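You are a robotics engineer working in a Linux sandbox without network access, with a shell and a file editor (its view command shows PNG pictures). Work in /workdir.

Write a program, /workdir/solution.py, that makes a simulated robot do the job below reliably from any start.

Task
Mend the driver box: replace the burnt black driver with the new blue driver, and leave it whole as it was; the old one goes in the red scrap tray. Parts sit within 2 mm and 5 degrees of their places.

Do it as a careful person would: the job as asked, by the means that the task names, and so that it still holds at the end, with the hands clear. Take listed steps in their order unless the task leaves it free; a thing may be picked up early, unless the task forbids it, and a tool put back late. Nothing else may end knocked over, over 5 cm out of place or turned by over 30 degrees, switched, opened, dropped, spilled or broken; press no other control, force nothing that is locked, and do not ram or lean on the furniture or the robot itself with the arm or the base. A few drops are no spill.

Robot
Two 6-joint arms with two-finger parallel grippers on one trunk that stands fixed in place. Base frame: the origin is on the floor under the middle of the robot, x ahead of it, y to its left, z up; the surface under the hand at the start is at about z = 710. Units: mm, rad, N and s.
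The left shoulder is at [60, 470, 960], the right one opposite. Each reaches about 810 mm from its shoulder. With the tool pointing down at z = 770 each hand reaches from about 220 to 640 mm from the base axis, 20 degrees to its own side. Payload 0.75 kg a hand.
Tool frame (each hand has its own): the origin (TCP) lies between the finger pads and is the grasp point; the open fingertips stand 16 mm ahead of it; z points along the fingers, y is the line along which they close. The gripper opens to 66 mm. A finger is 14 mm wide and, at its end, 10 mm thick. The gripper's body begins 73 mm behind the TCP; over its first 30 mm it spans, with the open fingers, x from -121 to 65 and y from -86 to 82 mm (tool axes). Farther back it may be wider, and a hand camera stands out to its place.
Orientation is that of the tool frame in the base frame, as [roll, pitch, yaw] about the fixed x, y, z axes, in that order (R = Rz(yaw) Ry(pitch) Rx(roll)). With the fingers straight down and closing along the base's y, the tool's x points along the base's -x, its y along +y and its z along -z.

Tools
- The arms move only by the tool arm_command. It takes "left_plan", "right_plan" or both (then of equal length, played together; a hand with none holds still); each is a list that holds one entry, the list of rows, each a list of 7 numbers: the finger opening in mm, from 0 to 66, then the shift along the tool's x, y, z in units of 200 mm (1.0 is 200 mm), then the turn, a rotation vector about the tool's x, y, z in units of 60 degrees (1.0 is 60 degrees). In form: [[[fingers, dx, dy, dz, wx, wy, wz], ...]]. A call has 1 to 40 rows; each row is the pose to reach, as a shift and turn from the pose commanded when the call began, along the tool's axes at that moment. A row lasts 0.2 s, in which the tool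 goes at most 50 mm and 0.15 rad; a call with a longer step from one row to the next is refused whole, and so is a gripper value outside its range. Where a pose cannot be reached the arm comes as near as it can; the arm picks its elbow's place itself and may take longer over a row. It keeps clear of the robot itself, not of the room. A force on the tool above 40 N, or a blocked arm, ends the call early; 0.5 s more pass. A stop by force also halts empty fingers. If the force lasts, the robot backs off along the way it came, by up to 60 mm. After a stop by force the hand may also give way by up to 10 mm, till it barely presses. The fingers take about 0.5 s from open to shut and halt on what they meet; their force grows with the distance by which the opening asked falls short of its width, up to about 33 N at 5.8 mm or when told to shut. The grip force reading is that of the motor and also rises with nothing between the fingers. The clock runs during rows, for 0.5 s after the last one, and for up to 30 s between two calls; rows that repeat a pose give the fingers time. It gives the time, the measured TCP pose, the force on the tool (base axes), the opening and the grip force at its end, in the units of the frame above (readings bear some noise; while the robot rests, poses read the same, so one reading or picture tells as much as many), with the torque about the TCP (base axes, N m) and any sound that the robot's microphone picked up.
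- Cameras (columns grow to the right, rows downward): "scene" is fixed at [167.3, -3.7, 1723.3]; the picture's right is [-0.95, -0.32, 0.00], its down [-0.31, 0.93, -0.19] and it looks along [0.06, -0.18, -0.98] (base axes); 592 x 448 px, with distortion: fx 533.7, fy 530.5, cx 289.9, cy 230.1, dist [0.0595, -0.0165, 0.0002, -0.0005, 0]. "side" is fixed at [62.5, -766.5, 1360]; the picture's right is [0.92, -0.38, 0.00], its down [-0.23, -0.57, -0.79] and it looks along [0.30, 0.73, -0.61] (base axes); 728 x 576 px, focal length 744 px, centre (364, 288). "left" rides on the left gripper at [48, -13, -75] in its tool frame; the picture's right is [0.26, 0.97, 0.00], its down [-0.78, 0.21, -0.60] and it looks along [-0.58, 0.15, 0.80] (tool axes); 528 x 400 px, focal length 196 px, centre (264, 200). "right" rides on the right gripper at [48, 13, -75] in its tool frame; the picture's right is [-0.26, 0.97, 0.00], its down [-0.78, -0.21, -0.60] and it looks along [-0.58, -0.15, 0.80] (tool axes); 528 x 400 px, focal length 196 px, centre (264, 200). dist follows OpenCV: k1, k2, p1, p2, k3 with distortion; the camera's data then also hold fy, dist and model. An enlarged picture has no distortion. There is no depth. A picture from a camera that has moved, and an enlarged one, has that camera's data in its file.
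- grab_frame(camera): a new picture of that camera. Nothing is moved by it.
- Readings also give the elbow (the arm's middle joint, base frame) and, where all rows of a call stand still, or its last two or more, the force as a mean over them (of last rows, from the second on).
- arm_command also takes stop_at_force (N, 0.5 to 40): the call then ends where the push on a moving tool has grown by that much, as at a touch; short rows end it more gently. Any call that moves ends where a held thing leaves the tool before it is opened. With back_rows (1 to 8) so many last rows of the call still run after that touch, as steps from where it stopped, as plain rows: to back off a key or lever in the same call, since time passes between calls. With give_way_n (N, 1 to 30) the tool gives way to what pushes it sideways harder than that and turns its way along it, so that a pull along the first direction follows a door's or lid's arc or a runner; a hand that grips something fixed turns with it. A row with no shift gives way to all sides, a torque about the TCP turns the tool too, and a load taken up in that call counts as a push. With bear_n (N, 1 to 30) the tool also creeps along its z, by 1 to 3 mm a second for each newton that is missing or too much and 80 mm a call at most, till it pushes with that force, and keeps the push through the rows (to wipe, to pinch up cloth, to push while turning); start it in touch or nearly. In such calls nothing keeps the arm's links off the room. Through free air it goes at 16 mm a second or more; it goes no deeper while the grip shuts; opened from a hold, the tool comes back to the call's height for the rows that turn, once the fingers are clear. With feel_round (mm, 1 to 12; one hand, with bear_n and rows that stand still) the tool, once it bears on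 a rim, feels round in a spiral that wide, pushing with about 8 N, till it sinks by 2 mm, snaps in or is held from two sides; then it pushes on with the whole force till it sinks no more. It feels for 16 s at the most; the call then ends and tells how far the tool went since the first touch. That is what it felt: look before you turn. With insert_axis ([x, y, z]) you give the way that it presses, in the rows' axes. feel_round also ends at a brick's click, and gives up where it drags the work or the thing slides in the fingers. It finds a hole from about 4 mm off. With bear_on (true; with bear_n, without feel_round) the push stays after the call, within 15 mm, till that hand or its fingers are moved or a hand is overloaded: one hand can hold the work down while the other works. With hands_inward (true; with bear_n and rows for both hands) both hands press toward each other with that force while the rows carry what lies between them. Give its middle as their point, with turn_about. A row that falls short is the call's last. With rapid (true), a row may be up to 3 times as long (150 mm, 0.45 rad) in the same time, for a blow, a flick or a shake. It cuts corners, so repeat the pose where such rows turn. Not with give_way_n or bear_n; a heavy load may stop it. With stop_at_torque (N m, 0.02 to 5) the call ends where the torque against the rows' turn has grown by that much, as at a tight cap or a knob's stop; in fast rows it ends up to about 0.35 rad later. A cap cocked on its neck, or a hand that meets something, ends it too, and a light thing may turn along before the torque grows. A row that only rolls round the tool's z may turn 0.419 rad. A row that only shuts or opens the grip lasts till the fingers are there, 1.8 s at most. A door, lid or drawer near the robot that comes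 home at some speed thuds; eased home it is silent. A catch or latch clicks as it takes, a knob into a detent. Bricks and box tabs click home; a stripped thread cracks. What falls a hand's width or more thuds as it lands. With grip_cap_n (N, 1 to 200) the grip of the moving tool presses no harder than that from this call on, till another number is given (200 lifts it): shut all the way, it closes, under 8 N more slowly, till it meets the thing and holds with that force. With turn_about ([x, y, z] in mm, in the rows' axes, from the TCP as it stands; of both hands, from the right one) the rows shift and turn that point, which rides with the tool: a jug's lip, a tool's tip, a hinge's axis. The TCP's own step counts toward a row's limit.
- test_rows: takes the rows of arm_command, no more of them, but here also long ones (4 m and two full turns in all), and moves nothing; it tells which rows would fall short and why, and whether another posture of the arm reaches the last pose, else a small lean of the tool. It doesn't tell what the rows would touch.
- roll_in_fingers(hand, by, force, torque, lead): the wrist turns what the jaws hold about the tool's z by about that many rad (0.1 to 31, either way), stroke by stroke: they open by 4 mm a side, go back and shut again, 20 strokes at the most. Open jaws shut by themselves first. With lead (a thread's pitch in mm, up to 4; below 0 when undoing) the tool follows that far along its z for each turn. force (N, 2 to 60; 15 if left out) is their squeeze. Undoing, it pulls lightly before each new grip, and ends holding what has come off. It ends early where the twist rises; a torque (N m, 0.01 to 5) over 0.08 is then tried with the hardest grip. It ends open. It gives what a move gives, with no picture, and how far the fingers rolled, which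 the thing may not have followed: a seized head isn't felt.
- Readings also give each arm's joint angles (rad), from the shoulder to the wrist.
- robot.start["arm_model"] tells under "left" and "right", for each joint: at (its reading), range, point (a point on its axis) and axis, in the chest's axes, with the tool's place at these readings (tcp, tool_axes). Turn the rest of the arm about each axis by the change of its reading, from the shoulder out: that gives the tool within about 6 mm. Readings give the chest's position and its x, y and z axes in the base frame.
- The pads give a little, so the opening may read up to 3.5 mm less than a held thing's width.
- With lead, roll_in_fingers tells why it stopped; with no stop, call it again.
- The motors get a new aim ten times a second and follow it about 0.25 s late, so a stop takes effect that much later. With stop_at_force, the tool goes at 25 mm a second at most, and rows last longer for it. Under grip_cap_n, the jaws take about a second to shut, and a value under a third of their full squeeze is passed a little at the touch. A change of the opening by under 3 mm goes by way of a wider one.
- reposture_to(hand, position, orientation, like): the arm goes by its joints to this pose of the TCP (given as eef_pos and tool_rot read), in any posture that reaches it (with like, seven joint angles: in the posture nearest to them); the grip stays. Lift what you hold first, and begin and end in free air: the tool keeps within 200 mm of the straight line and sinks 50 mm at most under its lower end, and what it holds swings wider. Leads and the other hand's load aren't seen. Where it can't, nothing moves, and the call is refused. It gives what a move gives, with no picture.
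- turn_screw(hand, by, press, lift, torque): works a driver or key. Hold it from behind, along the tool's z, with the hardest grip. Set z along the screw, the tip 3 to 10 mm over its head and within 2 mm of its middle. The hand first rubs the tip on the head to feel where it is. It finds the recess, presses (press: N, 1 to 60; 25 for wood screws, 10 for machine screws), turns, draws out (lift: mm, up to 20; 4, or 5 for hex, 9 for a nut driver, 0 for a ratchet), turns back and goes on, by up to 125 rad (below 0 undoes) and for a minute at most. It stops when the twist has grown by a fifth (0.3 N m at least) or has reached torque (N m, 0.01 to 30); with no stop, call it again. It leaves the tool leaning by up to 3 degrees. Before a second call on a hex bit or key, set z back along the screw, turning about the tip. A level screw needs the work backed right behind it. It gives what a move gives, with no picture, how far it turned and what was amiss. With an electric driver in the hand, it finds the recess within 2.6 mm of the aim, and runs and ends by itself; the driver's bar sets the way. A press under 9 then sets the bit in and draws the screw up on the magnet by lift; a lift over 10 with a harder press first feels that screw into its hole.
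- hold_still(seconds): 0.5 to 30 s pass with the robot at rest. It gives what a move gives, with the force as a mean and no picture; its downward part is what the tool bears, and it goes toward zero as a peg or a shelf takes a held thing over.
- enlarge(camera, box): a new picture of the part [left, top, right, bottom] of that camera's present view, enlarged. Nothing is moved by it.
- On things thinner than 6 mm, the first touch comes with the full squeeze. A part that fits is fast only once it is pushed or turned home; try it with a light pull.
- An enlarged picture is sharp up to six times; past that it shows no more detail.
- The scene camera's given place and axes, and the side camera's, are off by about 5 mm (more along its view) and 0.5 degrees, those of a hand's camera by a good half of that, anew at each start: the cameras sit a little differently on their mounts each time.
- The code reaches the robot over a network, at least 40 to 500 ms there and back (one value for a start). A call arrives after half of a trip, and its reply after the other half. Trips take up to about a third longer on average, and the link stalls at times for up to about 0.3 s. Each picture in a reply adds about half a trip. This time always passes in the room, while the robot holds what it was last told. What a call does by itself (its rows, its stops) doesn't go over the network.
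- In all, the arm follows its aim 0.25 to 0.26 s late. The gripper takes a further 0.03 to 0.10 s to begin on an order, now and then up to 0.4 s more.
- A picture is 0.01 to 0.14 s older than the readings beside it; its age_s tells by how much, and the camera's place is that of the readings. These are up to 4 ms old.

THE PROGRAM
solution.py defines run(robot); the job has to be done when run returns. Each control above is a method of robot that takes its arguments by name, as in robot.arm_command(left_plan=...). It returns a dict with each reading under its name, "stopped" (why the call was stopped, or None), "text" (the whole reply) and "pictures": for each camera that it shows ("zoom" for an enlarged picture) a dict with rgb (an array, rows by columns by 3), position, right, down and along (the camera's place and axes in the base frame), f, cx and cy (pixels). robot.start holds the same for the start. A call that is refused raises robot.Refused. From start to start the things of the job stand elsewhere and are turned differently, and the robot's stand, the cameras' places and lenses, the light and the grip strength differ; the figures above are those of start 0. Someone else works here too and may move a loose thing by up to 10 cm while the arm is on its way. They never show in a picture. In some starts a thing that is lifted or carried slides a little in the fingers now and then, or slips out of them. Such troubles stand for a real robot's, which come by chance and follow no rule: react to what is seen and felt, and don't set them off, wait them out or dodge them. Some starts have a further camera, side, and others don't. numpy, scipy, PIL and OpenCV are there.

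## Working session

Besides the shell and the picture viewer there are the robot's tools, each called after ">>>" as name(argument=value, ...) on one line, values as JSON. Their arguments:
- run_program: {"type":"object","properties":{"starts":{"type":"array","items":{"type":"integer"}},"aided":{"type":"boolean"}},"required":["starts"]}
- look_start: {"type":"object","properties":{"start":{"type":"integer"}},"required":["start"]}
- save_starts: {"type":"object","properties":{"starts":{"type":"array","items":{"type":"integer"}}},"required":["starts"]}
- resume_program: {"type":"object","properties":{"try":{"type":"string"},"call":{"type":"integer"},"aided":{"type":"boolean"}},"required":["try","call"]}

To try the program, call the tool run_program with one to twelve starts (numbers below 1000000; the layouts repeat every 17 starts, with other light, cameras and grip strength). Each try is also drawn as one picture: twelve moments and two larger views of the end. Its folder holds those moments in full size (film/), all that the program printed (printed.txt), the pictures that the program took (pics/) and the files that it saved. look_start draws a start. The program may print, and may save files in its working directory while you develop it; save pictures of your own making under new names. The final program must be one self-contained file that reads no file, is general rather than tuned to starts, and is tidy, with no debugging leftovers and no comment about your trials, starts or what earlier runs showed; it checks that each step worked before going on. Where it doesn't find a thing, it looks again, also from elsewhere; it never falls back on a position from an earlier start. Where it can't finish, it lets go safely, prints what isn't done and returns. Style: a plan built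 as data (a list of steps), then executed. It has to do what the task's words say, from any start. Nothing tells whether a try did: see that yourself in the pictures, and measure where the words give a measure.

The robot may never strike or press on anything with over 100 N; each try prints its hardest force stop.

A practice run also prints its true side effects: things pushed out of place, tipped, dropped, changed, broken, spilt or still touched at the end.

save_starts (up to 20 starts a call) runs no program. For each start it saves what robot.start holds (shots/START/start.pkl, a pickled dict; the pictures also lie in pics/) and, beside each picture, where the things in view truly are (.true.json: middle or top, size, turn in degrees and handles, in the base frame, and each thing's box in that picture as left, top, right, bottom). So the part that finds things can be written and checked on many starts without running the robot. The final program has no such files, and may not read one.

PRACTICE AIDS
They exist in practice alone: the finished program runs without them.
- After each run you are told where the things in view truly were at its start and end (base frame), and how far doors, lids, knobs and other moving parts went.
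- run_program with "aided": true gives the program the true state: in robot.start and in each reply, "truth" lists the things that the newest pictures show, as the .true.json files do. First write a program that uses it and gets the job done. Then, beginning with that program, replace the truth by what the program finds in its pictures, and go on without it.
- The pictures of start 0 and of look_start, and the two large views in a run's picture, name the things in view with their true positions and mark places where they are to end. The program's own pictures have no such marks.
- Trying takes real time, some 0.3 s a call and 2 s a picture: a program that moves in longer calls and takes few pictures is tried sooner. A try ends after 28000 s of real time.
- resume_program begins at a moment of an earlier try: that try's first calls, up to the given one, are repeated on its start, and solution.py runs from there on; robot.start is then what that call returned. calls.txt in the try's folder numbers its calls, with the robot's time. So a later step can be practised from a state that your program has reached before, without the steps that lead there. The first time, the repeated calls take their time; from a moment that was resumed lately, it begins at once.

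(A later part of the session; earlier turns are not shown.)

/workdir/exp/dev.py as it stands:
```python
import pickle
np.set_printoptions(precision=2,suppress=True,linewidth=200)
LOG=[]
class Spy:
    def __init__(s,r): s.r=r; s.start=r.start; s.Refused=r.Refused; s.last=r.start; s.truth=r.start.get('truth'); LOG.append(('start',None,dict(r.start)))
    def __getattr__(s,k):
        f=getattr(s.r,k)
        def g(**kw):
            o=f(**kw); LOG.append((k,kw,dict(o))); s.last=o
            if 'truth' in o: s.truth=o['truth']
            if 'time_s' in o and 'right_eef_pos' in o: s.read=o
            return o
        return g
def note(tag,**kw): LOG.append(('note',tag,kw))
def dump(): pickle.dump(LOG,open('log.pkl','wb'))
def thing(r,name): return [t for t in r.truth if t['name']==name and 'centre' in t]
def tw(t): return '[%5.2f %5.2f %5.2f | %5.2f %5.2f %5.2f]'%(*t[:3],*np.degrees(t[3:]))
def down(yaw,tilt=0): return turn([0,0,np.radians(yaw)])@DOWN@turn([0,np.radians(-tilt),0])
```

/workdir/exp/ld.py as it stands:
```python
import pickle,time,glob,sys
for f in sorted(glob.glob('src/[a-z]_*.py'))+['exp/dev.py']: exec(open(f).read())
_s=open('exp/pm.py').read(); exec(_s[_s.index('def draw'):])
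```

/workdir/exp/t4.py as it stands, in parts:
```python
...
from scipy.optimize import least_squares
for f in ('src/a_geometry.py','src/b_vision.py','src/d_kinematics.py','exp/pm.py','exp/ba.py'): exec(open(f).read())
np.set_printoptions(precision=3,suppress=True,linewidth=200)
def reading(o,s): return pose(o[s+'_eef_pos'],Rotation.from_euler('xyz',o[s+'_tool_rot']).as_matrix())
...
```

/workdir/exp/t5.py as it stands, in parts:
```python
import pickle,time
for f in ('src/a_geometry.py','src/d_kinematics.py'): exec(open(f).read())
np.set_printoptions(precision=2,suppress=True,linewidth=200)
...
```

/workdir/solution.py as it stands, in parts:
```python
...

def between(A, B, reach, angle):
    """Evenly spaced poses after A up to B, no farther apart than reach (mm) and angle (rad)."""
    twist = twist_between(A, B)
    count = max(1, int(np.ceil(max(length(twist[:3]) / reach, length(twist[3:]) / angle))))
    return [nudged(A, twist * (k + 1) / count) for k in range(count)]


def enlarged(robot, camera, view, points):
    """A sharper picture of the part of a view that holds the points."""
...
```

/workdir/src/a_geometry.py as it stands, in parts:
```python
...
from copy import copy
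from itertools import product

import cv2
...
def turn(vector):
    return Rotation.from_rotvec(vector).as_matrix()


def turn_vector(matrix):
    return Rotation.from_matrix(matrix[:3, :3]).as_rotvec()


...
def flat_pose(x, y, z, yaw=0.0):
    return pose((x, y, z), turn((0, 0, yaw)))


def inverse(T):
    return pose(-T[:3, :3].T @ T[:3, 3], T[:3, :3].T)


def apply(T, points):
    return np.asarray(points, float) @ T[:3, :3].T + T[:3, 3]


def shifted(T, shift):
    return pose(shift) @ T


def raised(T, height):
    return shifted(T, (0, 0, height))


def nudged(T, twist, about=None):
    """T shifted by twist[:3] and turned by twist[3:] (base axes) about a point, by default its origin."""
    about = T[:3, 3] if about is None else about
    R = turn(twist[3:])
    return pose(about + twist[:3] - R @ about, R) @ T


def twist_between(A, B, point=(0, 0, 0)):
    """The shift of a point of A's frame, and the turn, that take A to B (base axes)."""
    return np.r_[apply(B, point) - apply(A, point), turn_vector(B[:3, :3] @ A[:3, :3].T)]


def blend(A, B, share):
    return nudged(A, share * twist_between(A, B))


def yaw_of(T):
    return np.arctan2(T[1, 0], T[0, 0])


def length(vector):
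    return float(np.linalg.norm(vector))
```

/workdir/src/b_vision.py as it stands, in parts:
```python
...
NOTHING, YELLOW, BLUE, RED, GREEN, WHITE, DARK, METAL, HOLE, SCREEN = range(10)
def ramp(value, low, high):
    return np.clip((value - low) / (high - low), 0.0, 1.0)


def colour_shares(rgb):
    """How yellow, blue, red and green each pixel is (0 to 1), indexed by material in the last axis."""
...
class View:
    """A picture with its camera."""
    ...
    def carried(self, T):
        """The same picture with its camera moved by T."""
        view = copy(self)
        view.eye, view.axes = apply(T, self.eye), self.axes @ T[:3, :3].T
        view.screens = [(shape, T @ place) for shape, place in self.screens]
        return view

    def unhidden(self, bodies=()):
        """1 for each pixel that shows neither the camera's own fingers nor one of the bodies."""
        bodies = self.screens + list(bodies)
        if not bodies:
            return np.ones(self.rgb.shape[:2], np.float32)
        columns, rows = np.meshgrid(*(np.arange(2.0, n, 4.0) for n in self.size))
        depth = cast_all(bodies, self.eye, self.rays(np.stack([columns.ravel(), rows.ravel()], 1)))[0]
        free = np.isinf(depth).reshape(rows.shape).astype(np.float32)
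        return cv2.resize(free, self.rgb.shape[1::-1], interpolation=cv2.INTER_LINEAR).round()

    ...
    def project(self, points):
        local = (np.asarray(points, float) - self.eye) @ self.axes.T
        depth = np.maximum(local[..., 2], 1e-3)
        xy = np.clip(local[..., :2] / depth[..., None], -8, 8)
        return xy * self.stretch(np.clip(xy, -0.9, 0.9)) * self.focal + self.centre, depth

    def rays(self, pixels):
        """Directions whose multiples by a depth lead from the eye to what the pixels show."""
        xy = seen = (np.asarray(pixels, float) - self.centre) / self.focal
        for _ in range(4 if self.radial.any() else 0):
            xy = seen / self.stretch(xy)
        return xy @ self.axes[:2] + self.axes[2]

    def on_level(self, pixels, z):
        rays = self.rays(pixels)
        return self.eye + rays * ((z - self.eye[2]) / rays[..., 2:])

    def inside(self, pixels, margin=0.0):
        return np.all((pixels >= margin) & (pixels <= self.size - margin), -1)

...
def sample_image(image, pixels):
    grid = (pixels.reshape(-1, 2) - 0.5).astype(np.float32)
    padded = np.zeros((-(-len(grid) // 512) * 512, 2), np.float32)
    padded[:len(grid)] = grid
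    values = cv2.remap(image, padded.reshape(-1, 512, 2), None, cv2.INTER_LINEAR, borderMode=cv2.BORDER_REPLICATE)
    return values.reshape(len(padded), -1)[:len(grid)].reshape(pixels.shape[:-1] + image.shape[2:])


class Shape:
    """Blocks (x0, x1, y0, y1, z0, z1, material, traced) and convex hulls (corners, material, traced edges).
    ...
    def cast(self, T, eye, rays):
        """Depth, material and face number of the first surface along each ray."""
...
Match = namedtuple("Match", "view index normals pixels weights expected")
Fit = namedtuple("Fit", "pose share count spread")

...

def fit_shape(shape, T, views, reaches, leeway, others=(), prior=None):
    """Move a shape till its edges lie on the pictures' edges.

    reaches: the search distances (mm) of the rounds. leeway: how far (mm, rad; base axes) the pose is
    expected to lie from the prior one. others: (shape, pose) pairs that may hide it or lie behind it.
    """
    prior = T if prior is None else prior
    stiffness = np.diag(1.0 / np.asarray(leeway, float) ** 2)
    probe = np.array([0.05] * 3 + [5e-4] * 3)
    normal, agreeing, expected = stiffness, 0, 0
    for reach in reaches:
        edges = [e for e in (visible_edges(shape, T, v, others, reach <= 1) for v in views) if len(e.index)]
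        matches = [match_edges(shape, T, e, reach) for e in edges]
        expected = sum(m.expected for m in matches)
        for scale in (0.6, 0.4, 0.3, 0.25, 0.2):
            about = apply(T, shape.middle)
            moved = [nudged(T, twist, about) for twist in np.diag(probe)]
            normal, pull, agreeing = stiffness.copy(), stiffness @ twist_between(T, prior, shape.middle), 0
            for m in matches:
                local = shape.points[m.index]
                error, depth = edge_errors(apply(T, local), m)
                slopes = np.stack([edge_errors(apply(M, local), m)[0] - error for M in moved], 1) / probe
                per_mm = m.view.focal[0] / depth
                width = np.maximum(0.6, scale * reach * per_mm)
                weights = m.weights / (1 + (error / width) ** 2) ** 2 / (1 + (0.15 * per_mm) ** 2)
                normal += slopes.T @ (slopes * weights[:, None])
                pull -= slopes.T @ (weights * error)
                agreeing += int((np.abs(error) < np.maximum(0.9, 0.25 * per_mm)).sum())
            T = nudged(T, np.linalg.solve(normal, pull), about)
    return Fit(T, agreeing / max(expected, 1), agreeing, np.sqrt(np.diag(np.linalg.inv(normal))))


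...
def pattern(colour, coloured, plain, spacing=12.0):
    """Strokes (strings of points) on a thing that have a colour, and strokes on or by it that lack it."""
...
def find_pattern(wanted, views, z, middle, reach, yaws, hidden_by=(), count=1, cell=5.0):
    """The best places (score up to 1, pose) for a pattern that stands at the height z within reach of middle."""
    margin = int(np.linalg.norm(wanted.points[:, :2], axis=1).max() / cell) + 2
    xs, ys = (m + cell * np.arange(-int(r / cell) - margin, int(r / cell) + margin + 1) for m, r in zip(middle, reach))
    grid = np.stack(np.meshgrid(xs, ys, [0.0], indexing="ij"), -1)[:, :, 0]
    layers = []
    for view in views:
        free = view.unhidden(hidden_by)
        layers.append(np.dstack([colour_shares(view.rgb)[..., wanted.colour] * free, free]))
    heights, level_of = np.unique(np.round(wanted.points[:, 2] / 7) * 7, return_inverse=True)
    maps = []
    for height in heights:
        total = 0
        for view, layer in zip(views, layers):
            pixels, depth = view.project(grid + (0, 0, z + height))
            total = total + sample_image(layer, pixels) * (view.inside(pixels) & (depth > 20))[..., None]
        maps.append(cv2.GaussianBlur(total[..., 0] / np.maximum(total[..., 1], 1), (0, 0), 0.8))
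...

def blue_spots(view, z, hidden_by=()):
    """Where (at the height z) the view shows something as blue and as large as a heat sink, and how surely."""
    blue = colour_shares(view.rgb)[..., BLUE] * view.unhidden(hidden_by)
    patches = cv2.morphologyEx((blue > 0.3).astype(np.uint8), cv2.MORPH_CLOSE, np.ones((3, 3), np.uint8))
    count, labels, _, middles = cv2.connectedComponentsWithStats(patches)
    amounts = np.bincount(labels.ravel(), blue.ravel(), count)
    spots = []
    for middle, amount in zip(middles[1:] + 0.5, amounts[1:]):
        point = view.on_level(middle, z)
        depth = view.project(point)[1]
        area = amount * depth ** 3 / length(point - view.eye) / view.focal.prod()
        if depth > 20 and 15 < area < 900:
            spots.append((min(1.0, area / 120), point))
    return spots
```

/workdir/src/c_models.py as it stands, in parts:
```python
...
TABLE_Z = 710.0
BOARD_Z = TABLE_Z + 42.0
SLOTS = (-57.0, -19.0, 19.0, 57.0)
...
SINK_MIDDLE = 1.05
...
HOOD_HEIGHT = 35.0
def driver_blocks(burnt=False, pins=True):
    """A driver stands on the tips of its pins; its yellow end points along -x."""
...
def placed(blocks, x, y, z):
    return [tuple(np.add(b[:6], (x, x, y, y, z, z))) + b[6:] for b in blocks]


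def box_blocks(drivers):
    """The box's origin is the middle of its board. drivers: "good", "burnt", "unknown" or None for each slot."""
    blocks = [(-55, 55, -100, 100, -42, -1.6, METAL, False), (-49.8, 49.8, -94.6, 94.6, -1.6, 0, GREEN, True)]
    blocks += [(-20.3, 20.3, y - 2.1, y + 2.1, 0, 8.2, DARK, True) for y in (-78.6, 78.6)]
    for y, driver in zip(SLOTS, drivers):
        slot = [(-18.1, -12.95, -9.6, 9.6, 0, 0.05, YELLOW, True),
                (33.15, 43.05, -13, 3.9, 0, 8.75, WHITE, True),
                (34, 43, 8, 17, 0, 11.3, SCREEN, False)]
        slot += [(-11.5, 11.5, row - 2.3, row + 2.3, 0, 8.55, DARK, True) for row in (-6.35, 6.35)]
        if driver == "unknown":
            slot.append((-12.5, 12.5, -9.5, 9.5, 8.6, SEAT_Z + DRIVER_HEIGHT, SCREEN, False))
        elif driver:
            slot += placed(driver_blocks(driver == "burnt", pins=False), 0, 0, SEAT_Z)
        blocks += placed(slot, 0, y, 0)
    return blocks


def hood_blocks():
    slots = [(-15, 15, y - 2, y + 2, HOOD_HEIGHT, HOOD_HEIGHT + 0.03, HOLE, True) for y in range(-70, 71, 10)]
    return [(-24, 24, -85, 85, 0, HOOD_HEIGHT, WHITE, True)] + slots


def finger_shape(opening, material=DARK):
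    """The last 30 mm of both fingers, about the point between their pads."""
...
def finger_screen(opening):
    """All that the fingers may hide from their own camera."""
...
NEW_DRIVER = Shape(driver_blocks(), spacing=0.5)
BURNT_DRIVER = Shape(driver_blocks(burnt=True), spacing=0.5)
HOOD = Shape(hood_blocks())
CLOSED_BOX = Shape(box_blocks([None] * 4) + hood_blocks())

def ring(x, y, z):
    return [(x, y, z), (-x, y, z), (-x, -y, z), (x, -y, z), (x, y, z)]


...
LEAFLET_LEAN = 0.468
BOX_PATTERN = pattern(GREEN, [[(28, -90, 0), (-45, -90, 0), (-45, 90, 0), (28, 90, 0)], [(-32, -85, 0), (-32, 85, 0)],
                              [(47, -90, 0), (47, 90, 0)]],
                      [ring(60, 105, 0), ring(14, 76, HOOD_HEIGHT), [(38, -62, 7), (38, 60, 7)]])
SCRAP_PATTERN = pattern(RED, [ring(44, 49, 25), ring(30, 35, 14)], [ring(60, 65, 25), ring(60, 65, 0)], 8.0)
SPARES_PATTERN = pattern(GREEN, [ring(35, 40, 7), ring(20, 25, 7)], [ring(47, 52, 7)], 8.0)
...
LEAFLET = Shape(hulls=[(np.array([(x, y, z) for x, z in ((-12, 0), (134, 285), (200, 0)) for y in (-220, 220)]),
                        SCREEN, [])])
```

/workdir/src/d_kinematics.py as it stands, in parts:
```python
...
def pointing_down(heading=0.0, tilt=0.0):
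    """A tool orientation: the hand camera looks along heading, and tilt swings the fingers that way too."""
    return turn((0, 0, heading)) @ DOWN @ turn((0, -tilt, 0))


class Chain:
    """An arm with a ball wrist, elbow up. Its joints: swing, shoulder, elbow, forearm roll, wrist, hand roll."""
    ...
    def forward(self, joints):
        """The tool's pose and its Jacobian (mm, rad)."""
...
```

```bash
cd /workdir
python3 - <<'EOF'
s=open('src/b_vision.py').read()
s=s.replace("def fit_shape(shape, T, views, reaches, leeway, others=(), prior=None):","def fit_shape(shape, T, views, reaches, leeway, others=(), prior=None, pivot=None):")
s=s.replace('''    reaches: the search distances (mm) of the rounds. leeway: how far (mm, rad; base axes) the pose is
    expected to lie from the prior one. others: (shape, pose) pairs that may hide it or lie behind it.
    """
    prior = T if prior is None else prior
''','''    reaches: the search distances (mm) of the rounds. leeway: the shift (mm) and the turn about the pivot (rad)
    by which the pose may differ from the prior one. others: (shape, pose) pairs that may hide it or lie behind it.
    """
    prior = T if prior is None else prior
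    centre = shape.middle if pivot is None else apply(inverse(prior), pivot)
''')
s=s.replace("about = apply(T, shape.middle)","about = apply(T, centre)").replace("twist_between(T, prior, shape.middle)","twist_between(T, prior, centre)")
s=s.replace('Fit = namedtuple("Fit", "pose share count spread")','Fit = namedtuple("Fit", "pose share count")')
s=s.replace("return Fit(T, agreeing / max(expected, 1), agreeing, np.sqrt(np.diag(np.linalg.inv(normal))))","return Fit(T, agreeing / max(expected, 1), agreeing)")
s=s.replace("    normal, agreeing, expected = stiffness, 0, 0\n","    agreeing = expected = 0\n")
s=s.replace('''    def unhidden(self, bodies=()):''','''    def tint(self, colour):
        """How much (0 to 1) of a colour each pixel has. DARK stands for grey that is darker than its surroundings."""
        shares = colour_shares(self.rgb)
        if colour != DARK:
            return shares[..., colour]
        light = cv2.GaussianBlur(self.rgb.max(-1), (0, 0), 0.7) + 4.0
        width = 2 * int(min(60, 0.05 * self.focal[0])) + 1
        around = cv2.blur(cv2.morphologyEx(light, cv2.MORPH_CLOSE, np.ones((2 * width + 1,) * 2)), (width, width))
        return ramp(light / around, 0.7, 0.45) * (1 - shares.max(-1))

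    def unhidden(self, bodies=()):''')
s=s.replace("np.dstack([colour_shares(view.rgb)[..., wanted.colour] * free, free])","np.dstack([view.tint(wanted.colour) * free, free])")
i=s.index("def blue_spots")
s=s[:i]+'''def small_spots(view, colour, z, hidden_by=()):
    """Where (at the height z) the view shows a patch of a colour that is as large as a driver, and how surely."""
    tint = view.tint(colour) * view.unhidden(hidden_by)
    patches = cv2.morphologyEx((tint > 0.3).astype(np.uint8), cv2.MORPH_CLOSE, np.ones((3, 3), np.uint8))
    count, labels, _, middles = cv2.connectedComponentsWithStats(patches)
    amounts = np.bincount(labels.ravel(), tint.ravel(), count)
    spots = []
    for middle, amount in zip(middles[1:] + 0.5, amounts[1:]):
        point = view.on_level(middle, z)
        depth = view.project(point)[1]
        area = amount * depth ** 3 / length(point - view.eye) / view.focal.prod()
        if depth > 20 and 15 < area < 1100:
            spots.append((min(1.0, area / 120), point))
    return spots


class Likeness:
    """Compares the colours about a point of a view with those that a shape would show there."""

    def __init__(self, view, point, radius, colours, hidden_by=()):
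        middle, depth = view.project(point)
        steps = np.linspace(-1, 1, 36) * radius * view.focal[0] / depth
        self.view, self.colours = view, colours
        self.pixels = middle + np.stack(np.meshgrid(steps, steps), -1).reshape(-1, 2)
        self.rays = view.rays(self.pixels)
        layers = np.dstack([view.tint(colour) for colour in colours] + [view.unhidden(hidden_by)])
        layers[..., :-1] *= layers[..., -1:]
        self.layers = cv2.GaussianBlur(layers, (0, 0), max(0.5, 0.3 * (steps[1] - steps[0])))

    def sample(self, pixels):
        return sample_image(self.layers, pixels) * self.view.inside(pixels)[:, None]

    def rate(self, shape, T, slide=False):
        """The overlap (0 to 1) of the colours, and the pose. With slide, the first colour's middles are matched."""
        material = shape.cast(T, self.view.eye, self.rays)[1]
        drawn = material[:, None] == np.array(self.colours)
        seen = self.sample(self.pixels)
        if slide and drawn[:, 0].any() and seen[:, 0].sum() > 1:
            shift = np.average(self.pixels, 0, seen[:, 0]) - self.pixels[drawn[:, 0]].mean(0)
            seen = self.sample(self.pixels + shift)
            middle = apply(T, shape.middle)
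            T = shifted(T, self.view.on_level(self.view.project(middle)[0] + shift, middle[2]) - middle)
        counted = material != SCREEN
        drawn, seen = (drawn * seen[:, -1:])[counted], seen[counted, :-1]
        common, either = np.minimum(drawn, seen).sum(0), np.maximum(drawn, seen).sum(0)
        return float(np.average(common / (either + 3), weights=np.sqrt(either + 1))), T


'''
open('src/b_vision.py','w').write(s)

s=open('src/c_models.py').read()
s=s.replace('''SCRAP_PATTERN =''','''HOOD_PATTERN = pattern(DARK, [ring(8, 68, HOOD_HEIGHT)], [ring(22, 82, HOOD_HEIGHT)], 7.0)
SCRAP_PATTERN =''')
s=s.replace('''def box_blocks(drivers):
    """The box's origin is the middle of its board. drivers: "good", "burnt", "unknown" or None for each slot."""''','''@lru_cache
def box_shape(drivers):
    """The box's origin is the middle of its board. drivers: "good", "unknown" or None for each slot."""''')
s=s.replace('''driver_blocks(driver == "burnt", pins=False)''','''driver_blocks(pins=False)''')
s=s.replace('''        blocks += placed(slot, 0, y, 0)
    return blocks
''','''        blocks += placed(slot, 0, y, 0)
    return Shape(blocks)
''')
s=s.replace("CLOSED_BOX = Shape(box_blocks([None] * 4) + hood_blocks())","CLOSED_BOX = Shape(box_shape((None,) * 4).blocks + hood_blocks())")
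s=s.rstrip()+'''


def resting(axis, degrees):
    """A driver's pose when it has rolled over by an angle and lies on a level surface."""
    R = turn(np.radians(degrees) * np.array(axis))
    corners = np.array([corner for b in driver_blocks() for corner in product(b[0:2], b[2:4], b[4:6])]) @ R.T
    return pose((*-(R @ (0, 0, 14))[:2], -corners[:, 2].min()), R)


UPRIGHT = np.eye(4)
LYING = [resting((1, 0, 0), 99.7), resting((1, 0, 0), -99.7), resting((0, 1, 0), 105), resting((0, 1, 0), -112.3)]
PROPPED = [resting(axis, degrees) for axis in ((1, 0, 0), (0, 1, 0)) for degrees in (-74, 74)]
UPSIDE_DOWN = resting((1, 0, 0), 180)


'''
open('src/c_models.py','w').write(s)
s=open('src/a_geometry.py').read()
s=s.replace("from itertools import product\n","from functools import lru_cache\nfrom itertools import product\n")
s=s.replace('''def yaw_of(T):''','''def between(A, B, reach, angle):
    """Evenly spaced poses after A up to B, no farther apart than reach (mm) and angle (rad)."""
    twist = twist_between(A, B)
    count = max(1, int(np.ceil(max(length(twist[:3]) / reach, length(twist[3:]) / angle))))
    return [nudged(A, twist * (k + 1) / count) for k in range(count)]


def yaw_of(T):''')
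s=s.replace('''def blend(A, B, share):
    return nudged(A, share * twist_between(A, B))


''','')
open('src/a_geometry.py','w').write(s)
EOF
cat > src/e_hand.py <<'EOF'
# ---------------------------------------------------------------- one arm with its gripper and camera

OPEN, SHUT = 66.0, 0.0


class Trouble(Exception):
    """Something did not go as meant."""


class Hand:
    """Moves the fingers to poses in the room as the hand's own camera sees it.

    The joints are soft and stick, so each rests somewhere in a band about its aim. The middles and widths of the
    bands are learnt from the readings, and the aim runs ahead of each joint by what that joint lags.
    """

    HALF_BANDS = np.array([3.0, 20.0, 5.0, 3.5, 5.5, 3.5]) * 1e-3
    STIFFNESS = np.array([100.0, 150.0, 170.0, 80.0, 80.0, 15.0]) * 1e3

    def __init__(self, robot, side):
        self.robot, self.side = robot, side
        self.chain = Chain(robot.start, side)
        self.take_readings(robot.start)
        self.camera = View(robot.start["pictures"][side]).carried(inverse(self.reading))
        self.aim = self.reading.copy()
        self.opening = min(OPEN, self.width)
        self.fingers = pose((3.7, 0.0, -1.5))
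        self.fingers_found = False
        self.bias = np.zeros(6)
        self.play = np.stack([np.zeros(6), self.HALF_BANDS], 1)
        self.doubt = np.array([np.diag([0.02, 0.2 * half]) ** 2 for half in self.HALF_BANDS])
        self.heard = ""

    def take_readings(self, reply):
        own = {key[len(self.side) + 1:]: value for key, value in reply.items() if key.startswith(self.side + "_")}
        self.reading = pose(own["eef_pos"], Rotation.from_euler("xyz", own["tool_rot"]).as_matrix())
        self.joints = self.chain.joints(self.reading)
        self.width = own["grip_width"]

    @property
    def pose(self):
        """Where the fingers are in the room: the reading, put right by what the camera has shown."""
        return self.as_seen(self.reading)

    def as_seen(self, reading):
        return nudged(reading @ self.fingers, self.bias)

    def as_read(self, T):
        """What the arm reads with the fingers at a pose, or at each of an array of poses."""
        T = np.array(T)
        T[..., :3, :3] = turn(-self.bias[3:]) @ T[..., :3, :3]
        T[..., :3, 3] -= self.bias[:3]
        return T @ inverse(self.fingers)

    def correct(self, change):
        """Take in that the fingers, and all that their camera has just shown, really lie off by a change."""
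        self.bias = twist_between(self.reading @ self.fingers, change @ self.pose)

    def look(self, points=None):
        """A picture from the hand's camera; with points, an enlarged one of the part that holds them."""
        if points is None:
            picture = self.robot.grab_frame(camera=self.side)["pictures"][self.side]
        else:
            picture = enlarged(self.robot, self.side, self.camera.carried(self.pose @ inverse(self.fingers)), points)
        view = View(picture).carried(self.pose @ inverse(self.reading @ self.fingers))
        view.screens = [(finger_screen(self.width), self.pose)]
        return view

    def find_fingers(self):
        """The camera sits a little differently each time; its picture of the open fingers tells how."""
        view = self.look(apply(self.pose, list(product((-16, 12), (-46, 46), (-12, 24)))))
        view.screens = []
        fit = fit_shape(finger_shape(self.width), self.pose, [view], (7, 5, 3, 2, 1, 0.6), [3] * 3 + [0.004] * 3)
        if fit.share > 0.65:
            self.fingers, self.fingers_found = self.fingers @ inverse(self.pose) @ fit.pose, True

    def send(self, aims, opening):
        """Command a string of aims, cut into such rows and calls as the robot takes."""
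        rows = [T for A, B in zip([self.aim] + aims, aims) for T in between(A, B, 48.0, 0.145)]
        self.opening, self.heard = float(opening), ""
        for first in range(0, len(rows), 40):
            batch = rows[first:first + 40]
            steps = [inverse(self.aim) @ aim for aim in batch]
            plan = [[self.opening, *(s[:3, 3] / 200).tolist(), *(turn_vector(s) / np.radians(60)).tolist()]
                    for s in steps]
            reply = self.robot.arm_command(**{self.side + "_plan": [plan]})
            self.take_readings(reply)
            self.heard += " ".join(line for line in reply["text"].splitlines() if line.startswith("heard"))
            if reply["stopped"]:
                way = [T for A, B in zip([self.aim] + batch, batch) for T in between(A, B, 3.0, 0.02)]
                self.aim = min(way, key=lambda T: length(twist_between(T, self.reading) * (1, 1, 1, 99, 99, 99)))
                self.doubt[:, 0, 0] = 0.02 ** 2
                raise Trouble(f"the {self.side} arm {reply['stopped']}")
            self.aim = batch[-1]

    def move(self, *poses, opening=None, pace=30.0, push=0.0, touching=False):
        """Go through poses in straight lines, by pace (mm) a row, then build up a push (N, upward) on the last."""
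        last, setout = self.reading, self.joints
        heading, extreme, aims = np.zeros(6), setout, []
        for goal in map(self.as_read, poses):
            for T in between(last, goal, pace, min(0.13, pace / 150)):
                joints = self.chain.joints(T)
                turned = np.abs(joints - extreme) > 1e-3
                heading = np.where(turned, np.sign(joints - extreme), heading)
                extreme = np.where(turned, joints, extreme)
                J = self.chain.forward(joints)[1]
                aims.append(nudged(T, J @ (heading * self.play[:, 1] - self.play[:, 0])))
            last = goal
        if push:
            aims += between(aims[-1], nudged(aims[-1], J @ (J[2] * push / self.STIFFNESS)), 2.5, 0.02)
        self.send(aims + aims[-1:] * (1 if pace < 15 else 3), self.opening if opening is None else opening)
        if not touching:
            self.learn_play(heading, length(self.joints - setout))

    def learn_play(self, heading, travel):
        lag = self.joints - self.chain.joints(self.aim)
        for j in range(6):
            self.doubt[j] += np.diag([0.03 * travel + 3e-4, 0.1 * travel * self.HALF_BANDS[j] + 1e-4]) ** 2
            sense = np.array([1.0, -heading[j]])
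            noise = 3e-3 + (0 if heading[j] else self.play[j, 1])
            gain = self.doubt[j] @ sense / (sense @ self.doubt[j] @ sense + noise ** 2)
            self.play[j] += gain * (lag[j] - sense @ self.play[j])
            self.doubt[j] -= np.outer(gain, sense @ self.doubt[j])
        self.play[:, 1] = np.clip(self.play[:, 1], 0.6 * self.HALF_BANDS, 1.6 * self.HALF_BANDS)

    def ease(self):
        """Stop pushing: aim each joint at the middle of its band, where it gives way to both sides alike."""
        self.move(self.pose, pace=10, touching=True)

    def grip(self, opening):
        self.ease()
        self.send([self.aim] * 4, opening)


def enlarged(robot, camera, view, points):
    """A sharper picture of the part of a camera's view that holds the points."""
    pixels = np.clip(view.project(points)[0], 0, view.size)
    share = np.clip((np.ptp(pixels, axis=0) / view.size).max(), 1 / 6, 0.95)
    half = np.floor(share * view.size / 2)
    middle = np.round(np.clip((pixels.min(0) + pixels.max(0)) / 2, half, view.size - half))
    return robot.enlarge(camera=camera, box=[int(v) for v in np.r_[middle - half, middle + half]])["pictures"]["zoom"]


EOF
cat > src/f_bench.py <<'EOF'
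# ---------------------------------------------------------------- what is known of the bench

Grasp = namedtuple("Grasp", "pose width opening cost firm")


def grasp_pose(pad, heading, tilt):
    """The fingers' pose that has the place 5 mm behind their tips at the point pad."""
    return pose(pad, pointing_down(heading, tilt)) @ pose((0, 0, -11))


def driver_grasps():
    """By the heat sink from above, or by the board from below. Those across the fins are firm enough to plug."""
    grasps = []
    for quarter, degrees in product(range(4), range(-60, 61, 5)):
        heading, tilt, lengthwise = quarter * np.pi / 2, np.radians(degrees), quarter % 2
        height = 11.4 + lengthwise + 5 * np.cos(tilt) + 5.5 * abs(np.sin(tilt))
        cost = (degrees / 35) ** 2 + 0.3 * lengthwise
        for shy in (0.0, 3.5) if abs(degrees) > 30 else (0.0,):
            pad = (SINK_MIDDLE, 0, height) - shy * np.sign(tilt) * turn((0, 0, heading))[:, 0]
            firm = not lengthwise and not shy and abs(degrees) <= 35
            grasps.append(Grasp(grasp_pose(pad, heading, tilt), 12.9 + lengthwise, 28.0, cost + shy / 5, firm))
        if degrees % 10 == 0:
            below = grasp_pose((0, 0, 9.0), heading, np.pi + tilt)
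            grasps.append(Grasp(below, 18.0 + 6 * lengthwise, 36.0, cost + 2, False))
    return grasps


def hood_grasps():
    return [Grasp(grasp_pose((0, 0, 23), heading, np.radians(degrees)), 48.0, OPEN, (degrees / 35) ** 2, True)
            for heading in (np.pi / 2, -np.pi / 2) for degrees in range(-40, 41, 5)]


class Part:
    """A thing that gets carried. It is plugged into the box, lies loose at a pose, is held, or is lost."""

    def __init__(self, name, shape, colours, grasps, rests):
        self.name, self.shape, self.colours, self.grasps, self.rests = name, shape, colours, grasps, rests
        self.home = None
        self.plugged = False
        self.pose = None
        self.last_place = None
        self.hand = self.grasp = self.hold = None


def solid(T, x0, x1, y0, y1, z0, z1):
    low, high = np.array([x0, y0, z0], float), np.array([x1, y1, z1], float)
    return T @ pose((low + high) / 2), (high - low) / 2


def tray_solids(T, x, y, height):
    walls = [solid(T, s * x - 5, s * x + 5, -y, y, -20, height) for s in (-1, 1)]
    return walls + [solid(T, -x, x, s * y - 5, s * y + 5, -20, height) for s in (-1, 1)] + [solid(T, -x, x, -y, y, 0, 4)]


class Bench:
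    def __init__(self):
        self.box = self.scrap_tray = self.spares_tray = self.leaflet = None
        self.slots = ("unknown",) * 4
        self.table = np.zeros((0, 2))
        driver_rests = [UPRIGHT] + LYING + PROPPED + [UPSIDE_DOWN]
        self.hood = Part("hood", HOOD, (DARK,), hood_grasps(), [UPRIGHT])
        self.burnt = Part("burnt driver", BURNT_DRIVER, (DARK, YELLOW), driver_grasps(), driver_rests)
        self.spare = Part("new driver", NEW_DRIVER, (BLUE, RED, YELLOW), driver_grasps(), driver_rests)
        self.parts = (self.hood, self.burnt, self.spare)
        self.hood.home, self.hood.plugged = np.eye(4), True

    def pose_of(self, part):
        if part.hand:
            return part.hand.pose @ part.hold
        return self.box @ part.home if part.plugged else part.pose

    def support(self, point):
        """The height of the surface under a point."""
        for T, half, z in ((self.box, (55, 100), BOARD_Z), (self.scrap_tray, (48, 53), TABLE_Z + 4),
                           (self.spares_tray, (38, 43), TABLE_Z + 4)):
            if T is not None and np.all(np.abs(apply(inverse(T), point)[:2]) < half):
                return z
        return TABLE_Z

    def known_parts(self, without):
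        return [(p, self.pose_of(p)) for p in self.parts if p is not without and self.pose_of(p) is not None]

    def bodies(self, without=None):
        """Shapes with their poses, for telling what hides what in a picture. The box comes first."""
        bodies = [(box_shape(self.slots), self.box)] + [(p.shape, T) for p, T in self.known_parts(without)]
        return bodies + ([(LEAFLET, self.leaflet)] if self.leaflet is not None else [])

    def solids(self, without=None):
        """Blocks (pose, half sizes) that a hand has to keep clear of. The table comes first."""
        solids = [solid(np.eye(4), -500, 1500, -999, 999, 0, TABLE_Z), solid(np.eye(4), -500, 185, -999, 999, 0, 835)]
        if self.box is None:
            return solids
        solids += [solid(self.box, -56, 56, -101, 101, -42, 0), solid(self.box, -21, 44, -81, 81, 0, 11.5)]
        solids += [solid(self.box, -12, 12, y - 9, y + 9, 0, 28) for y, driver in zip(SLOTS, self.slots) if driver]
        for part, T in self.known_parts(without):
            if not part.hand:
                solids.append((T @ pose(part.shape.middle), np.ptp(part.shape.corners, axis=0) / 2 + 2))
        for T, sizes in ((self.scrap_tray, (48, 53, 26)), (self.spares_tray, (38, 43, 9.5))):
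            solids += tray_solids(T, *sizes) if T is not None else []
        if self.leaflet is not None:
            solids.append(solid(self.leaflet @ pose(rotation=turn((0, LEAFLET_LEAN, 0))), -10, 200, -222, 222, 0, 310))
        return solids


EOF
cat > src/g_planner.py <<'EOF'
# ---------------------------------------------------------------- choosing hands, grasps and ways

Carry = namedtuple("Carry", "hand grasp place final")
HOVER = 30.0
REGRASP_COST = 4.0


@lru_cache
def hand_points(opening):
    """Points all over the hand (x, y, z, the room each needs, the further room it likes to have)."""
    points = []
    for back, side in product((0, 4, 9, 15, 22, 30, 40, 50, 60), (-1, 1)):
        xs = np.linspace(-5 - 0.4 * back, 5 + 0.19 * back + max(0.0, 0.4 * (back - 35)), 3)
        points += [(x, side * (opening / 2 + y), 16 - back) for x in xs for y in (0.1 * back, 1.7 + 0.46 * back)]
    points += product((-38, 26), np.linspace(-84, 84, 7), (-72, -95))
    points += [(x, y, z) for x, z in ((42, -80), (56, -74), (63, -85)) for y in (-20, 0, 20)]
    points += [(x, y, z) for x, z in ((-70, -105), (-110, -90), (-121, -106), (-78, -135)) for y in (-22, 0, 22)]
    points += product((-35, 35), (-40, 40), (-135, -180, -225))
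    points = np.array(points, np.float32)
    back = np.minimum(16 - points[:, 2:], 110)
    return np.hstack([points, 0.5 + 0.06 * back, 2.5 + 0.15 * back])


def part_points(part, T=np.eye(4), room=3.0):
    """The same for the outline of a part at a pose."""
    spans = [np.linspace(a, b, int((b - a) / 25) + 2) for a, b in zip(part.shape.corners[0], part.shape.corners[-1])]
    points = apply(T, list(product(*spans)))
    return np.hstack([points, np.full((len(points), 2), (room, 12.0))])


def room_left(poses, points, solids):
    """For each pose: below 0 if the points would hit a solid, 1 if they have all the room they like."""
    poses, points = np.asarray(poses, np.float32), np.asarray(points, np.float32)
    extent = np.linalg.norm(points[:, :3], axis=1).max() + 25
    least = np.ones(len(poses), np.float32)
    for T, half in solids:
        local = inverse(T).astype(np.float32) @ poses
        near = np.flatnonzero(((np.abs(local[:, :3, 3]) - half).max(1) < extent) & (least >= 0))
        for batch in np.array_split(near, len(near) // 2000 + 1):
            gaps = np.abs(local[batch, :3, :3] @ points[:, :3].T + local[batch, :3, 3:]) - np.float32(half)[:, None]
            least[batch] = np.minimum(least[batch], ((gaps.max(1) - points[:, 3]) / points[:, 4]).min(1, initial=1))
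    return least


def efforts(hand, poses, opening, solids):
    """How hard each pose of the fingers is to take up from above; infinite if it can't be."""
    cost = np.full(len(poses), np.inf)
    able = np.flatnonzero(poses[:, 2, 2] < -0.45)
    if len(able):
        reads = hand.as_read(poses[able])
        strain = np.maximum(hand.chain.strain(reads), hand.chain.strain(raised(reads, HOVER)))
        able, strain = able[strain <= 1], strain[strain <= 1]
        room = room_left(poses[able], hand_points(opening), solids)
        cost[able] = np.where(room < 0, np.inf, 2 * strain ** 2 + 2 * (1 - room) ** 2 + 1 + poses[able, 2, 2])
    return cost


def grasp_efforts(hand, places, grasps, solids):
    """The efforts of holding a part at each place (rows) with each grasp (columns)."""
    costs = np.empty((len(places), len(grasps)))
    for opening in {grasp.opening for grasp in grasps}:
        columns = [k for k, grasp in enumerate(grasps) if grasp.opening == opening]
        poses = np.array(places)[:, None] @ np.array([grasps[k].pose for k in columns])
        costs[:, columns] = efforts(hand, poses.reshape(-1, 4, 4), opening, solids).reshape(len(places), -1)
    return costs


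def free_places(bench, part, rests=(UPRIGHT,), most=20):
    """Poses for a part on free spots of the table near the box."""
    spots = bench.table[np.argsort(np.linalg.norm(bench.table - bench.box[:2, 3], axis=1))]
    poses = np.array([[flat_pose(x, y, TABLE_Z, yaw) for yaw in np.radians(range(0, 360, 30))] for x, y in spots])
    if not len(poses):
        return []
    room = room_left(poses.reshape(-1, 4, 4), part_points(part, room=15.0), bench.solids(part)[1:])
    free = room.reshape(len(spots), -1) >= 0
    if part is bench.hood:
        for end in (-55, 55):
            ends = (poses @ (0, end, 0, 1))[..., None, :2]
            free &= np.linalg.norm(ends - spots, axis=-1).min(-1) < 25
    free[np.cumsum(free.any(1)) > most] = False
    return [T @ rest for T in poses[free] for rest in rests]


def plan_carry(bench, hands, part, goals, goal_costs=0.0, plug=False):
    """The first carry of the cheapest way to bring a part to one of the goals, with stops to change the grip."""
    solids, start = bench.solids(part), bench.pose_of(part)
    grasps = part.grasps + ([part.grasp._replace(pose=inverse(part.hold))] if part.hand else [])
    own, weak = np.array([g.cost for g in grasps]), np.where([g.firm for g in grasps], 0, np.inf)

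    def table(places):
        return np.array([grasp_efforts(hand, places, grasps, solids) for hand in hands])

    if part.hand:
        take = np.full((len(hands), len(grasps)), np.inf)
        take[hands.index(part.hand), -1] = 0
    else:
        take = table([start])[:, 0] + own + (weak if part.plugged else 0)
    finish = table(goals) + np.reshape(goal_costs, (-1, 1)) + (weak + own if plug else 0)
    places, onward = list(goals), finish
    if (take + finish.min(1)).min() > REGRASP_COST + 1 and np.isfinite(take).any():
        stops = free_places(bench, part, [UPRIGHT] if start[2, 2] > 0.7 else part.rests[:5], 24)
        if stops:
            at_stops = table(stops)
            places += stops
            for _ in range(3):
                from_stop = (at_stops + own + onward.min(1)[:, None]).min((0, 2))
                onward = np.concatenate([finish, at_stops + from_stop[:, None] + REGRASP_COST], 1)
    total = take[:, None] + onward
    if not np.isfinite(total.min()):
        raise Trouble(f"no hand can carry the {part.name} from where it is")
    h, p, g = np.unravel_index(total.argmin(), total.shape)
    return Carry(hands[h], grasps[g], places[p], p < len(goals))


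def plan_lookout(bench, hands, point, distance, facing=None):
    """A hand and a pose from which its camera has a point in the free part of its picture."""
    angles = list(product(np.radians(range(-180, 180, 15)), np.radians(range(-20, 50, 10))))
    costs, choices = [], []
    for hand in hands:
        eye = apply(inverse(hand.fingers), hand.camera.eye)
        seen = eye + distance * (0.9 * hand.camera.axes[2] - 0.42 * hand.camera.axes[1])
        poses = np.array([pose(point, pointing_down(*pair)) @ pose(-seen) for pair in angles])
        askew = 0 if facing is None else 3 * (1 - np.cos(np.array(angles)[:, 0] - facing))
        turning = 0.1 * np.abs(hand.chain.joints(hand.as_read(poses)) - hand.joints).max(1)
        costs += list(efforts(hand, poses, OPEN, bench.solids()) + askew + turning + 3 * (1 + poses[:, 2, 2]))
        choices += [(hand, T) for T in poses]
    if not np.isfinite(min(costs)):
        raise Trouble("no hand can get a view of the place")
    return choices[int(np.argmin(costs))]


def plan_way(bench, hand, goal, load=None):
    """Poses that lead the fingers up from where they are, over all things and down to a goal."""
    points = hand_points(round(hand.width))
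    if load:
        points = np.vstack([points, part_points(load, load.hold)])
    solids, ends, ways = bench.solids(load), (hand.pose, goal), []
    for level, pull_in in product((BOARD_Z + 55, BOARD_Z + 110, BOARD_Z + 190), (0, 70, 150)):
        tops = [raised(T, max(0.0, level - apply(T, points[:, :3])[:, 2].min())) for T in ends]
        knots = [hand.chain.joints(hand.as_read(T)) for T in tops]
        if pull_in:
            inward = [hand.chain.shoulder[:2] - T[:2, 3] for T in tops]
            near = [shifted(T, (*(pull_in * way / length(way)), 0)) for T, way in zip(tops, inward)]
            knots[1:1] = [hand.chain.joints(hand.as_read(T)) for T in near]
        way = [ends[0], tops[0]]
        for a, b in zip(knots, knots[1:]):
            count = int(np.ceil(np.abs((b - a) * (4.5, 4.5, 3.5, 2, 2, 1.1)).max() / 0.26)) + 1
            way += [hand.as_seen(hand.chain.forward(q)[0]) for q in np.linspace(a, b, count + 1)[1:-1]]
        way += [tops[1], goal]
        dense = np.array([T for A, B in zip(way, way[1:]) for T in between(A, B, 12.0, 0.1)])
        apart = np.min([np.abs(dense - T)[:, :3] @ (60, 60, 60, 1) for T in ends], axis=0).max(1)
        room = room_left(dense[apart > 20], points, solids).min(initial=1)
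        ways.append((min(room, 0.4), -len(ways), way[1:]))
        if room >= 0.4:
            break
    room, _, way = max(ways, key=lambda entry: entry[:2])
    if room < -0.3:
        raise Trouble(f"the {hand.side} hand has no free way")
    return way


EOF
cat > exp/t12.py <<'EOF'
exec(open('exp/ld.py').read())
import json
def tru(s):
    T={}
    for f in glob.glob(f'shots/{s}/pics/*.true.json')+glob.glob(f'shots/{s+17}/pics/*.true.json')+glob.glob(f'shots/{s+34}/pics/*.true.json'):
        for t in json.load(open(f))['things']:
            if 'centre' in t and not(t['name']=='blue driver' and t['centre'][2]>750): T[t['name']]=t
    return T
class R: pass
def world(s):
    t=tru(s); r=R(); r.start=pickle.load(open(f'shots/{s}/start.pkl','rb')); H=[Hand(r,k) for k in ('left','right')]; B=Bench()
    P=lambda n,z:flat_pose(*t[n]['centre'][:2],z,np.radians(t[n]['yaw']+90))
    B.box=P('stepper driver box',752); B.scrap_tray=P('red scrap tray',710); B.spares_tray=P('green spares tray',710)
    B.leaflet=P('leaflet',710)@pose((-96,0,0)) if 'leaflet' in t else flat_pose(t['blue driver']['centre'][0]+50,0,710)
    B.spare.pose=P('blue driver',t['blue driver']['foot_top_z'][0])
    if s%17==6: B.spare.pose=flat_pose(548,242,710,np.radians(92))@LYING[0]
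    bx,by=B.box[:2,3]; B.table=np.array([(x,y) for x in np.arange(220,620,35.) for y in np.arange(-455,456,35.) if x>bx-165 and abs(y-by+40)<365])
    return B,H,t
def desc(c): 
    T=c.place@c.grasp.pose; g=c.grasp.pose
    return '%s head %4.0f tilt %3.0f firm %d -> %s yaw %4.0f up %.1f final %d'%(c.hand.side[0],np.degrees(np.arctan2(g[1,1],g[0,1]))-90,np.degrees(np.arcsin(g[2,0])),c.grasp.firm,np.round(c.place[:2,3]),np.degrees(yaw_of(c.place)),c.place[2,2],c.final)
if __name__=='__main__':
  for s in range(17):
    B,H,t=world(s); t0=time.time(); print('start',s,'leaflet' in t)
    def do(p,goals,costs=0,plug=False):
        for i in range(4):
            try: c=plan_carry(B,H,p,goals,costs,plug)
            except Trouble as e: print('   ',e); return
            print('   ',p.name[:5],desc(c)); p.plugged=False; p.pose=c.place
            if c.final: return
    g=free_places(B,B.hood,most=60); d=np.array([length(T[:2,3]-B.spare.pose[:2,3]) for T in g]); 
    do(B.hood,g,np.maximum(0,190-d)/40+np.array([length(T[:2,3]-B.box[:2,3])/300+max(0,170-abs(T[1,3]))/100 for T in g]))
    B.slots=('good',None,'good','good'); B.burnt.home=B.spare.home=pose((0,-19,3)); B.burnt.plugged=True
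    do(B.burnt,[B.scrap_tray@flat_pose(x,y,4,a) for x in (-12,0,12) for y in (-15,0,15) for a in np.radians(range(0,360,30))])
    do(B.spare,[B.box@B.spare.home],0,True); B.spare.plugged=True
    do(B.hood,[B.box,B.box@flat_pose(0,0,0,np.pi)],0,True); print('    %.1fs'%(time.time()-t0))
EOF
python3 exp/t12.py
```

```text
start 0 True
    hood r head   90 tilt   0 firm 1 -> [ 395. -245.] yaw  -30 up 1.0 final 1
    burnt r head    0 tilt  10 firm 1 -> [ 267. -245.] yaw   30 up 1.0 final 1
    new d l head    0 tilt -10 firm 1 -> [305. -79.] yaw    0 up 1.0 final 1
    hood r head   90 tilt   0 firm 1 -> [305. -60.] yaw    0 up 1.0 final 1
    1.9s
start 1 False
    hood r head  -90 tilt  10 firm 1 -> [ 535. -280.] yaw    0 up 1.0 final 1
    burnt r head -180 tilt   5 firm 1 -> [ 393. -275.] yaw -150 up 1.0 final 1
    new d r head    0 tilt  20 firm 1 -> [325. -70.] yaw  120 up 1.0 final 0
    new d r head -180 tilt   5 firm 1 -> [455. -79.] yaw    0 up 1.0 final 1
    hood r head  -90 tilt  10 firm 1 -> [455. -60.] yaw    0 up 1.0 final 1
    3.6s
start 2 True
    hood l head   90 tilt   5 firm 1 -> [430. 175.] yaw -150 up 1.0 final 1
    burnt r head -180 tilt   5 firm 1 -> [ 305. -195.] yaw -150 up 1.0 final 1
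    new d r head    0 tilt   0 firm 1 -> [355. -29.] yaw    0 up 1.0 final 1
    hood l head   90 tilt   5 firm 1 -> [355. -10.] yaw    0 up 1.0 final 1
    1.7s
start 3 True
    hood r head   90 tilt -10 firm 1 -> [ 360. -175.] yaw  180 up 1.0 final 1
    burnt r head -180 tilt   5 firm 1 -> [ 267. -145.] yaw  180 up 1.0 final 1
    new d l head -180 tilt -10 firm 1 -> [305.  21.] yaw    0 up 1.0 final 1
    hood r head   90 tilt -10 firm 1 -> [305.  40.] yaw    0 up 1.0 final 1
    1.5s
start 4 True
    hood r head   90 tilt   0 firm 1 -> [ 395. -175.] yaw  -30 up 1.0 final 1
    burnt r head    0 tilt   5 firm 1 -> [ 267. -195.] yaw   30 up 1.0 final 1
    new d l head -180 tilt   0 firm 1 -> [305. -29.] yaw    0 up 1.0 final 1
    hood r head   90 tilt   0 firm 1 -> [305. -10.] yaw    0 up 1.0 final 1
    1.5s
start 5 True
    hood r head  -90 tilt   0 firm 1 -> [ 500. -210.] yaw    0 up 1.0 final 1
    burnt r head -180 tilt   5 firm 1 -> [ 343. -245.] yaw -150 up 1.0 final 1
    new d l head    0 tilt   0 firm 1 -> [290.   0.] yaw    0 up 1.0 final 0
    new d r head    0 tilt   0 firm 1 -> [405. -79.] yaw    0 up 1.0 final 1
    hood r head  -90 tilt   0 firm 1 -> [405. -60.] yaw    0 up 1.0 final 1
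    3.0s
start 6 False
    hood l head   90 tilt  15 firm 1 -> [325. 175.] yaw  180 up 1.0 final 1
    burnt r head -180 tilt  30 firm 1 -> [ 393. -160.] yaw  120 up 1.0 final 1
    no hand can carry the new driver from where it is
    hood l head   90 tilt  10 firm 1 -> [455.  40.] yaw    0 up 1.0 final 1
    4.1s
start 7 True
    hood r head  -90 tilt   0 firm 1 -> [ 465. -280.] yaw    0 up 1.0 final 1
    burnt r head -180 tilt   5 firm 1 -> [ 343. -245.] yaw -150 up 1.0 final 1
    no hand can carry the new driver from where it is
    hood r head  -90 tilt   0 firm 1 -> [405. -60.] yaw    0 up 1.0 final 1
    1.7s
start 8 True
    hood r head  -90 tilt  10 firm 1 -> [ 570. -245.] yaw  -30 up 1.0 final 1
    burnt r head -180 tilt   5 firm 1 -> [ 393. -275.] yaw -150 up 1.0 final 1
    new d r head -180 tilt  25 firm 1 -> [455. -79.] yaw    0 up 1.0 final 1
    hood r head  -90 tilt  10 firm 1 -> [455. -60.] yaw    0 up 1.0 final 1
    1.9s
start 9 True
    hood r head  -90 tilt  10 firm 1 -> [ 570. -245.] yaw  -30 up 1.0 final 1
    burnt r head -180 tilt   5 firm 1 -> [ 393. -275.] yaw -150 up 1.0 final 1
    new d l head    0 tilt -10 firm 1 -> [325. -35.] yaw  -60 up 1.0 final 0
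    new d r head -180 tilt   5 firm 1 -> [455. -79.] yaw    0 up 1.0 final 1
    hood r head  -90 tilt  10 firm 1 -> [455. -60.] yaw    0 up 1.0 final 1
    3.4s
start 10 True
    hood l head   90 tilt  10 firm 1 -> [360. 385.] yaw  -90 up 1.0 final 1
    burnt l head -180 tilt  25 firm 1 -> [343. -95.] yaw  -90 up 1.0 final 1
    new d l head -180 tilt   0 firm 1 -> [405.  71.] yaw    0 up 1.0 final 1
    hood l head   90 tilt   5 firm 1 -> [405.  90.] yaw    0 up 1.0 final 1
    1.5s
start 11 True
    hood l head   90 tilt  25 firm 1 -> [500. 210.] yaw    0 up 1.0 final 1
    burnt r head    0 tilt -15 firm 1 -> [ 393. -225.] yaw  120 up 1.0 final 1
    new d r head    0 tilt -10 firm 1 -> [455. -29.] yaw    0 up 1.0 final 1
    hood l head   90 tilt  20 firm 1 -> [455. -10.] yaw    0 up 1.0 final 1
    1.5s
start 12 True
    hood l head  -90 tilt   5 firm 1 -> [360. 315.] yaw   60 up 1.0 final 1
    burnt r head -180 tilt  10 firm 1 -> [ 293. -175.] yaw -150 up 1.0 final 1
    new d l head    0 tilt   0 firm 1 -> [355.  21.] yaw    0 up 1.0 final 1
    hood l head  -90 tilt   5 firm 1 -> [355.  40.] yaw    0 up 1.0 final 1
    1.4s
start 13 False
    hood r head   90 tilt  -5 firm 1 -> [ 570. -280.] yaw  -90 up 1.0 final 1
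    burnt r head    0 tilt   0 firm 1 -> [ 417. -295.] yaw   30 up 1.0 final 1
    new d l head -180 tilt -30 firm 1 -> [325. -35.] yaw  180 up 1.0 final 0
    new d r head -180 tilt   0 firm 1 -> [ 455. -129.] yaw    0 up 1.0 final 1
    hood r head   90 tilt  -5 firm 1 -> [ 455. -110.] yaw    0 up 1.0 final 1
    2.8s
start 14 True
    hood r head  -90 tilt   0 firm 1 -> [ 500. -210.] yaw  180 up 1.0 final 1
    burnt r head -180 tilt   5 firm 1 -> [ 343. -245.] yaw -150 up 1.0 final 1
    new d l head    0 tilt   0 firm 1 -> [290.   0.] yaw    0 up 1.0 final 0
    new d r head    0 tilt   0 firm 1 -> [405. -79.] yaw    0 up 1.0 final 1
    hood r head  -90 tilt   0 firm 1 -> [405. -60.] yaw    0 up 1.0 final 1
    2.9s
start 15 True
    hood r head   90 tilt   5 firm 1 -> [ 465. -210.] yaw   90 up 1.0 final 1
    burnt r head    0 tilt   5 firm 1 -> [ 317. -245.] yaw   30 up 1.0 final 1
    new d l head    0 tilt -25 firm 1 -> [355. -79.] yaw    0 up 1.0 final 1
    hood r head   90 tilt   5 firm 1 -> [355. -60.] yaw    0 up 1.0 final 1
    1.7s
start 16 True
    hood r head   90 tilt   0 firm 1 -> [ 430. -175.] yaw    0 up 1.0 final 1
    burnt r head    0 tilt  10 firm 1 -> [ 267. -245.] yaw   30 up 1.0 final 1
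    new d l head    0 tilt -15 firm 1 -> [305. -79.] yaw    0 up 1.0 final 1
    hood r head   90 tilt   0 firm 1 -> [305. -60.] yaw    0 up 1.0 final 1
    1.6s
```

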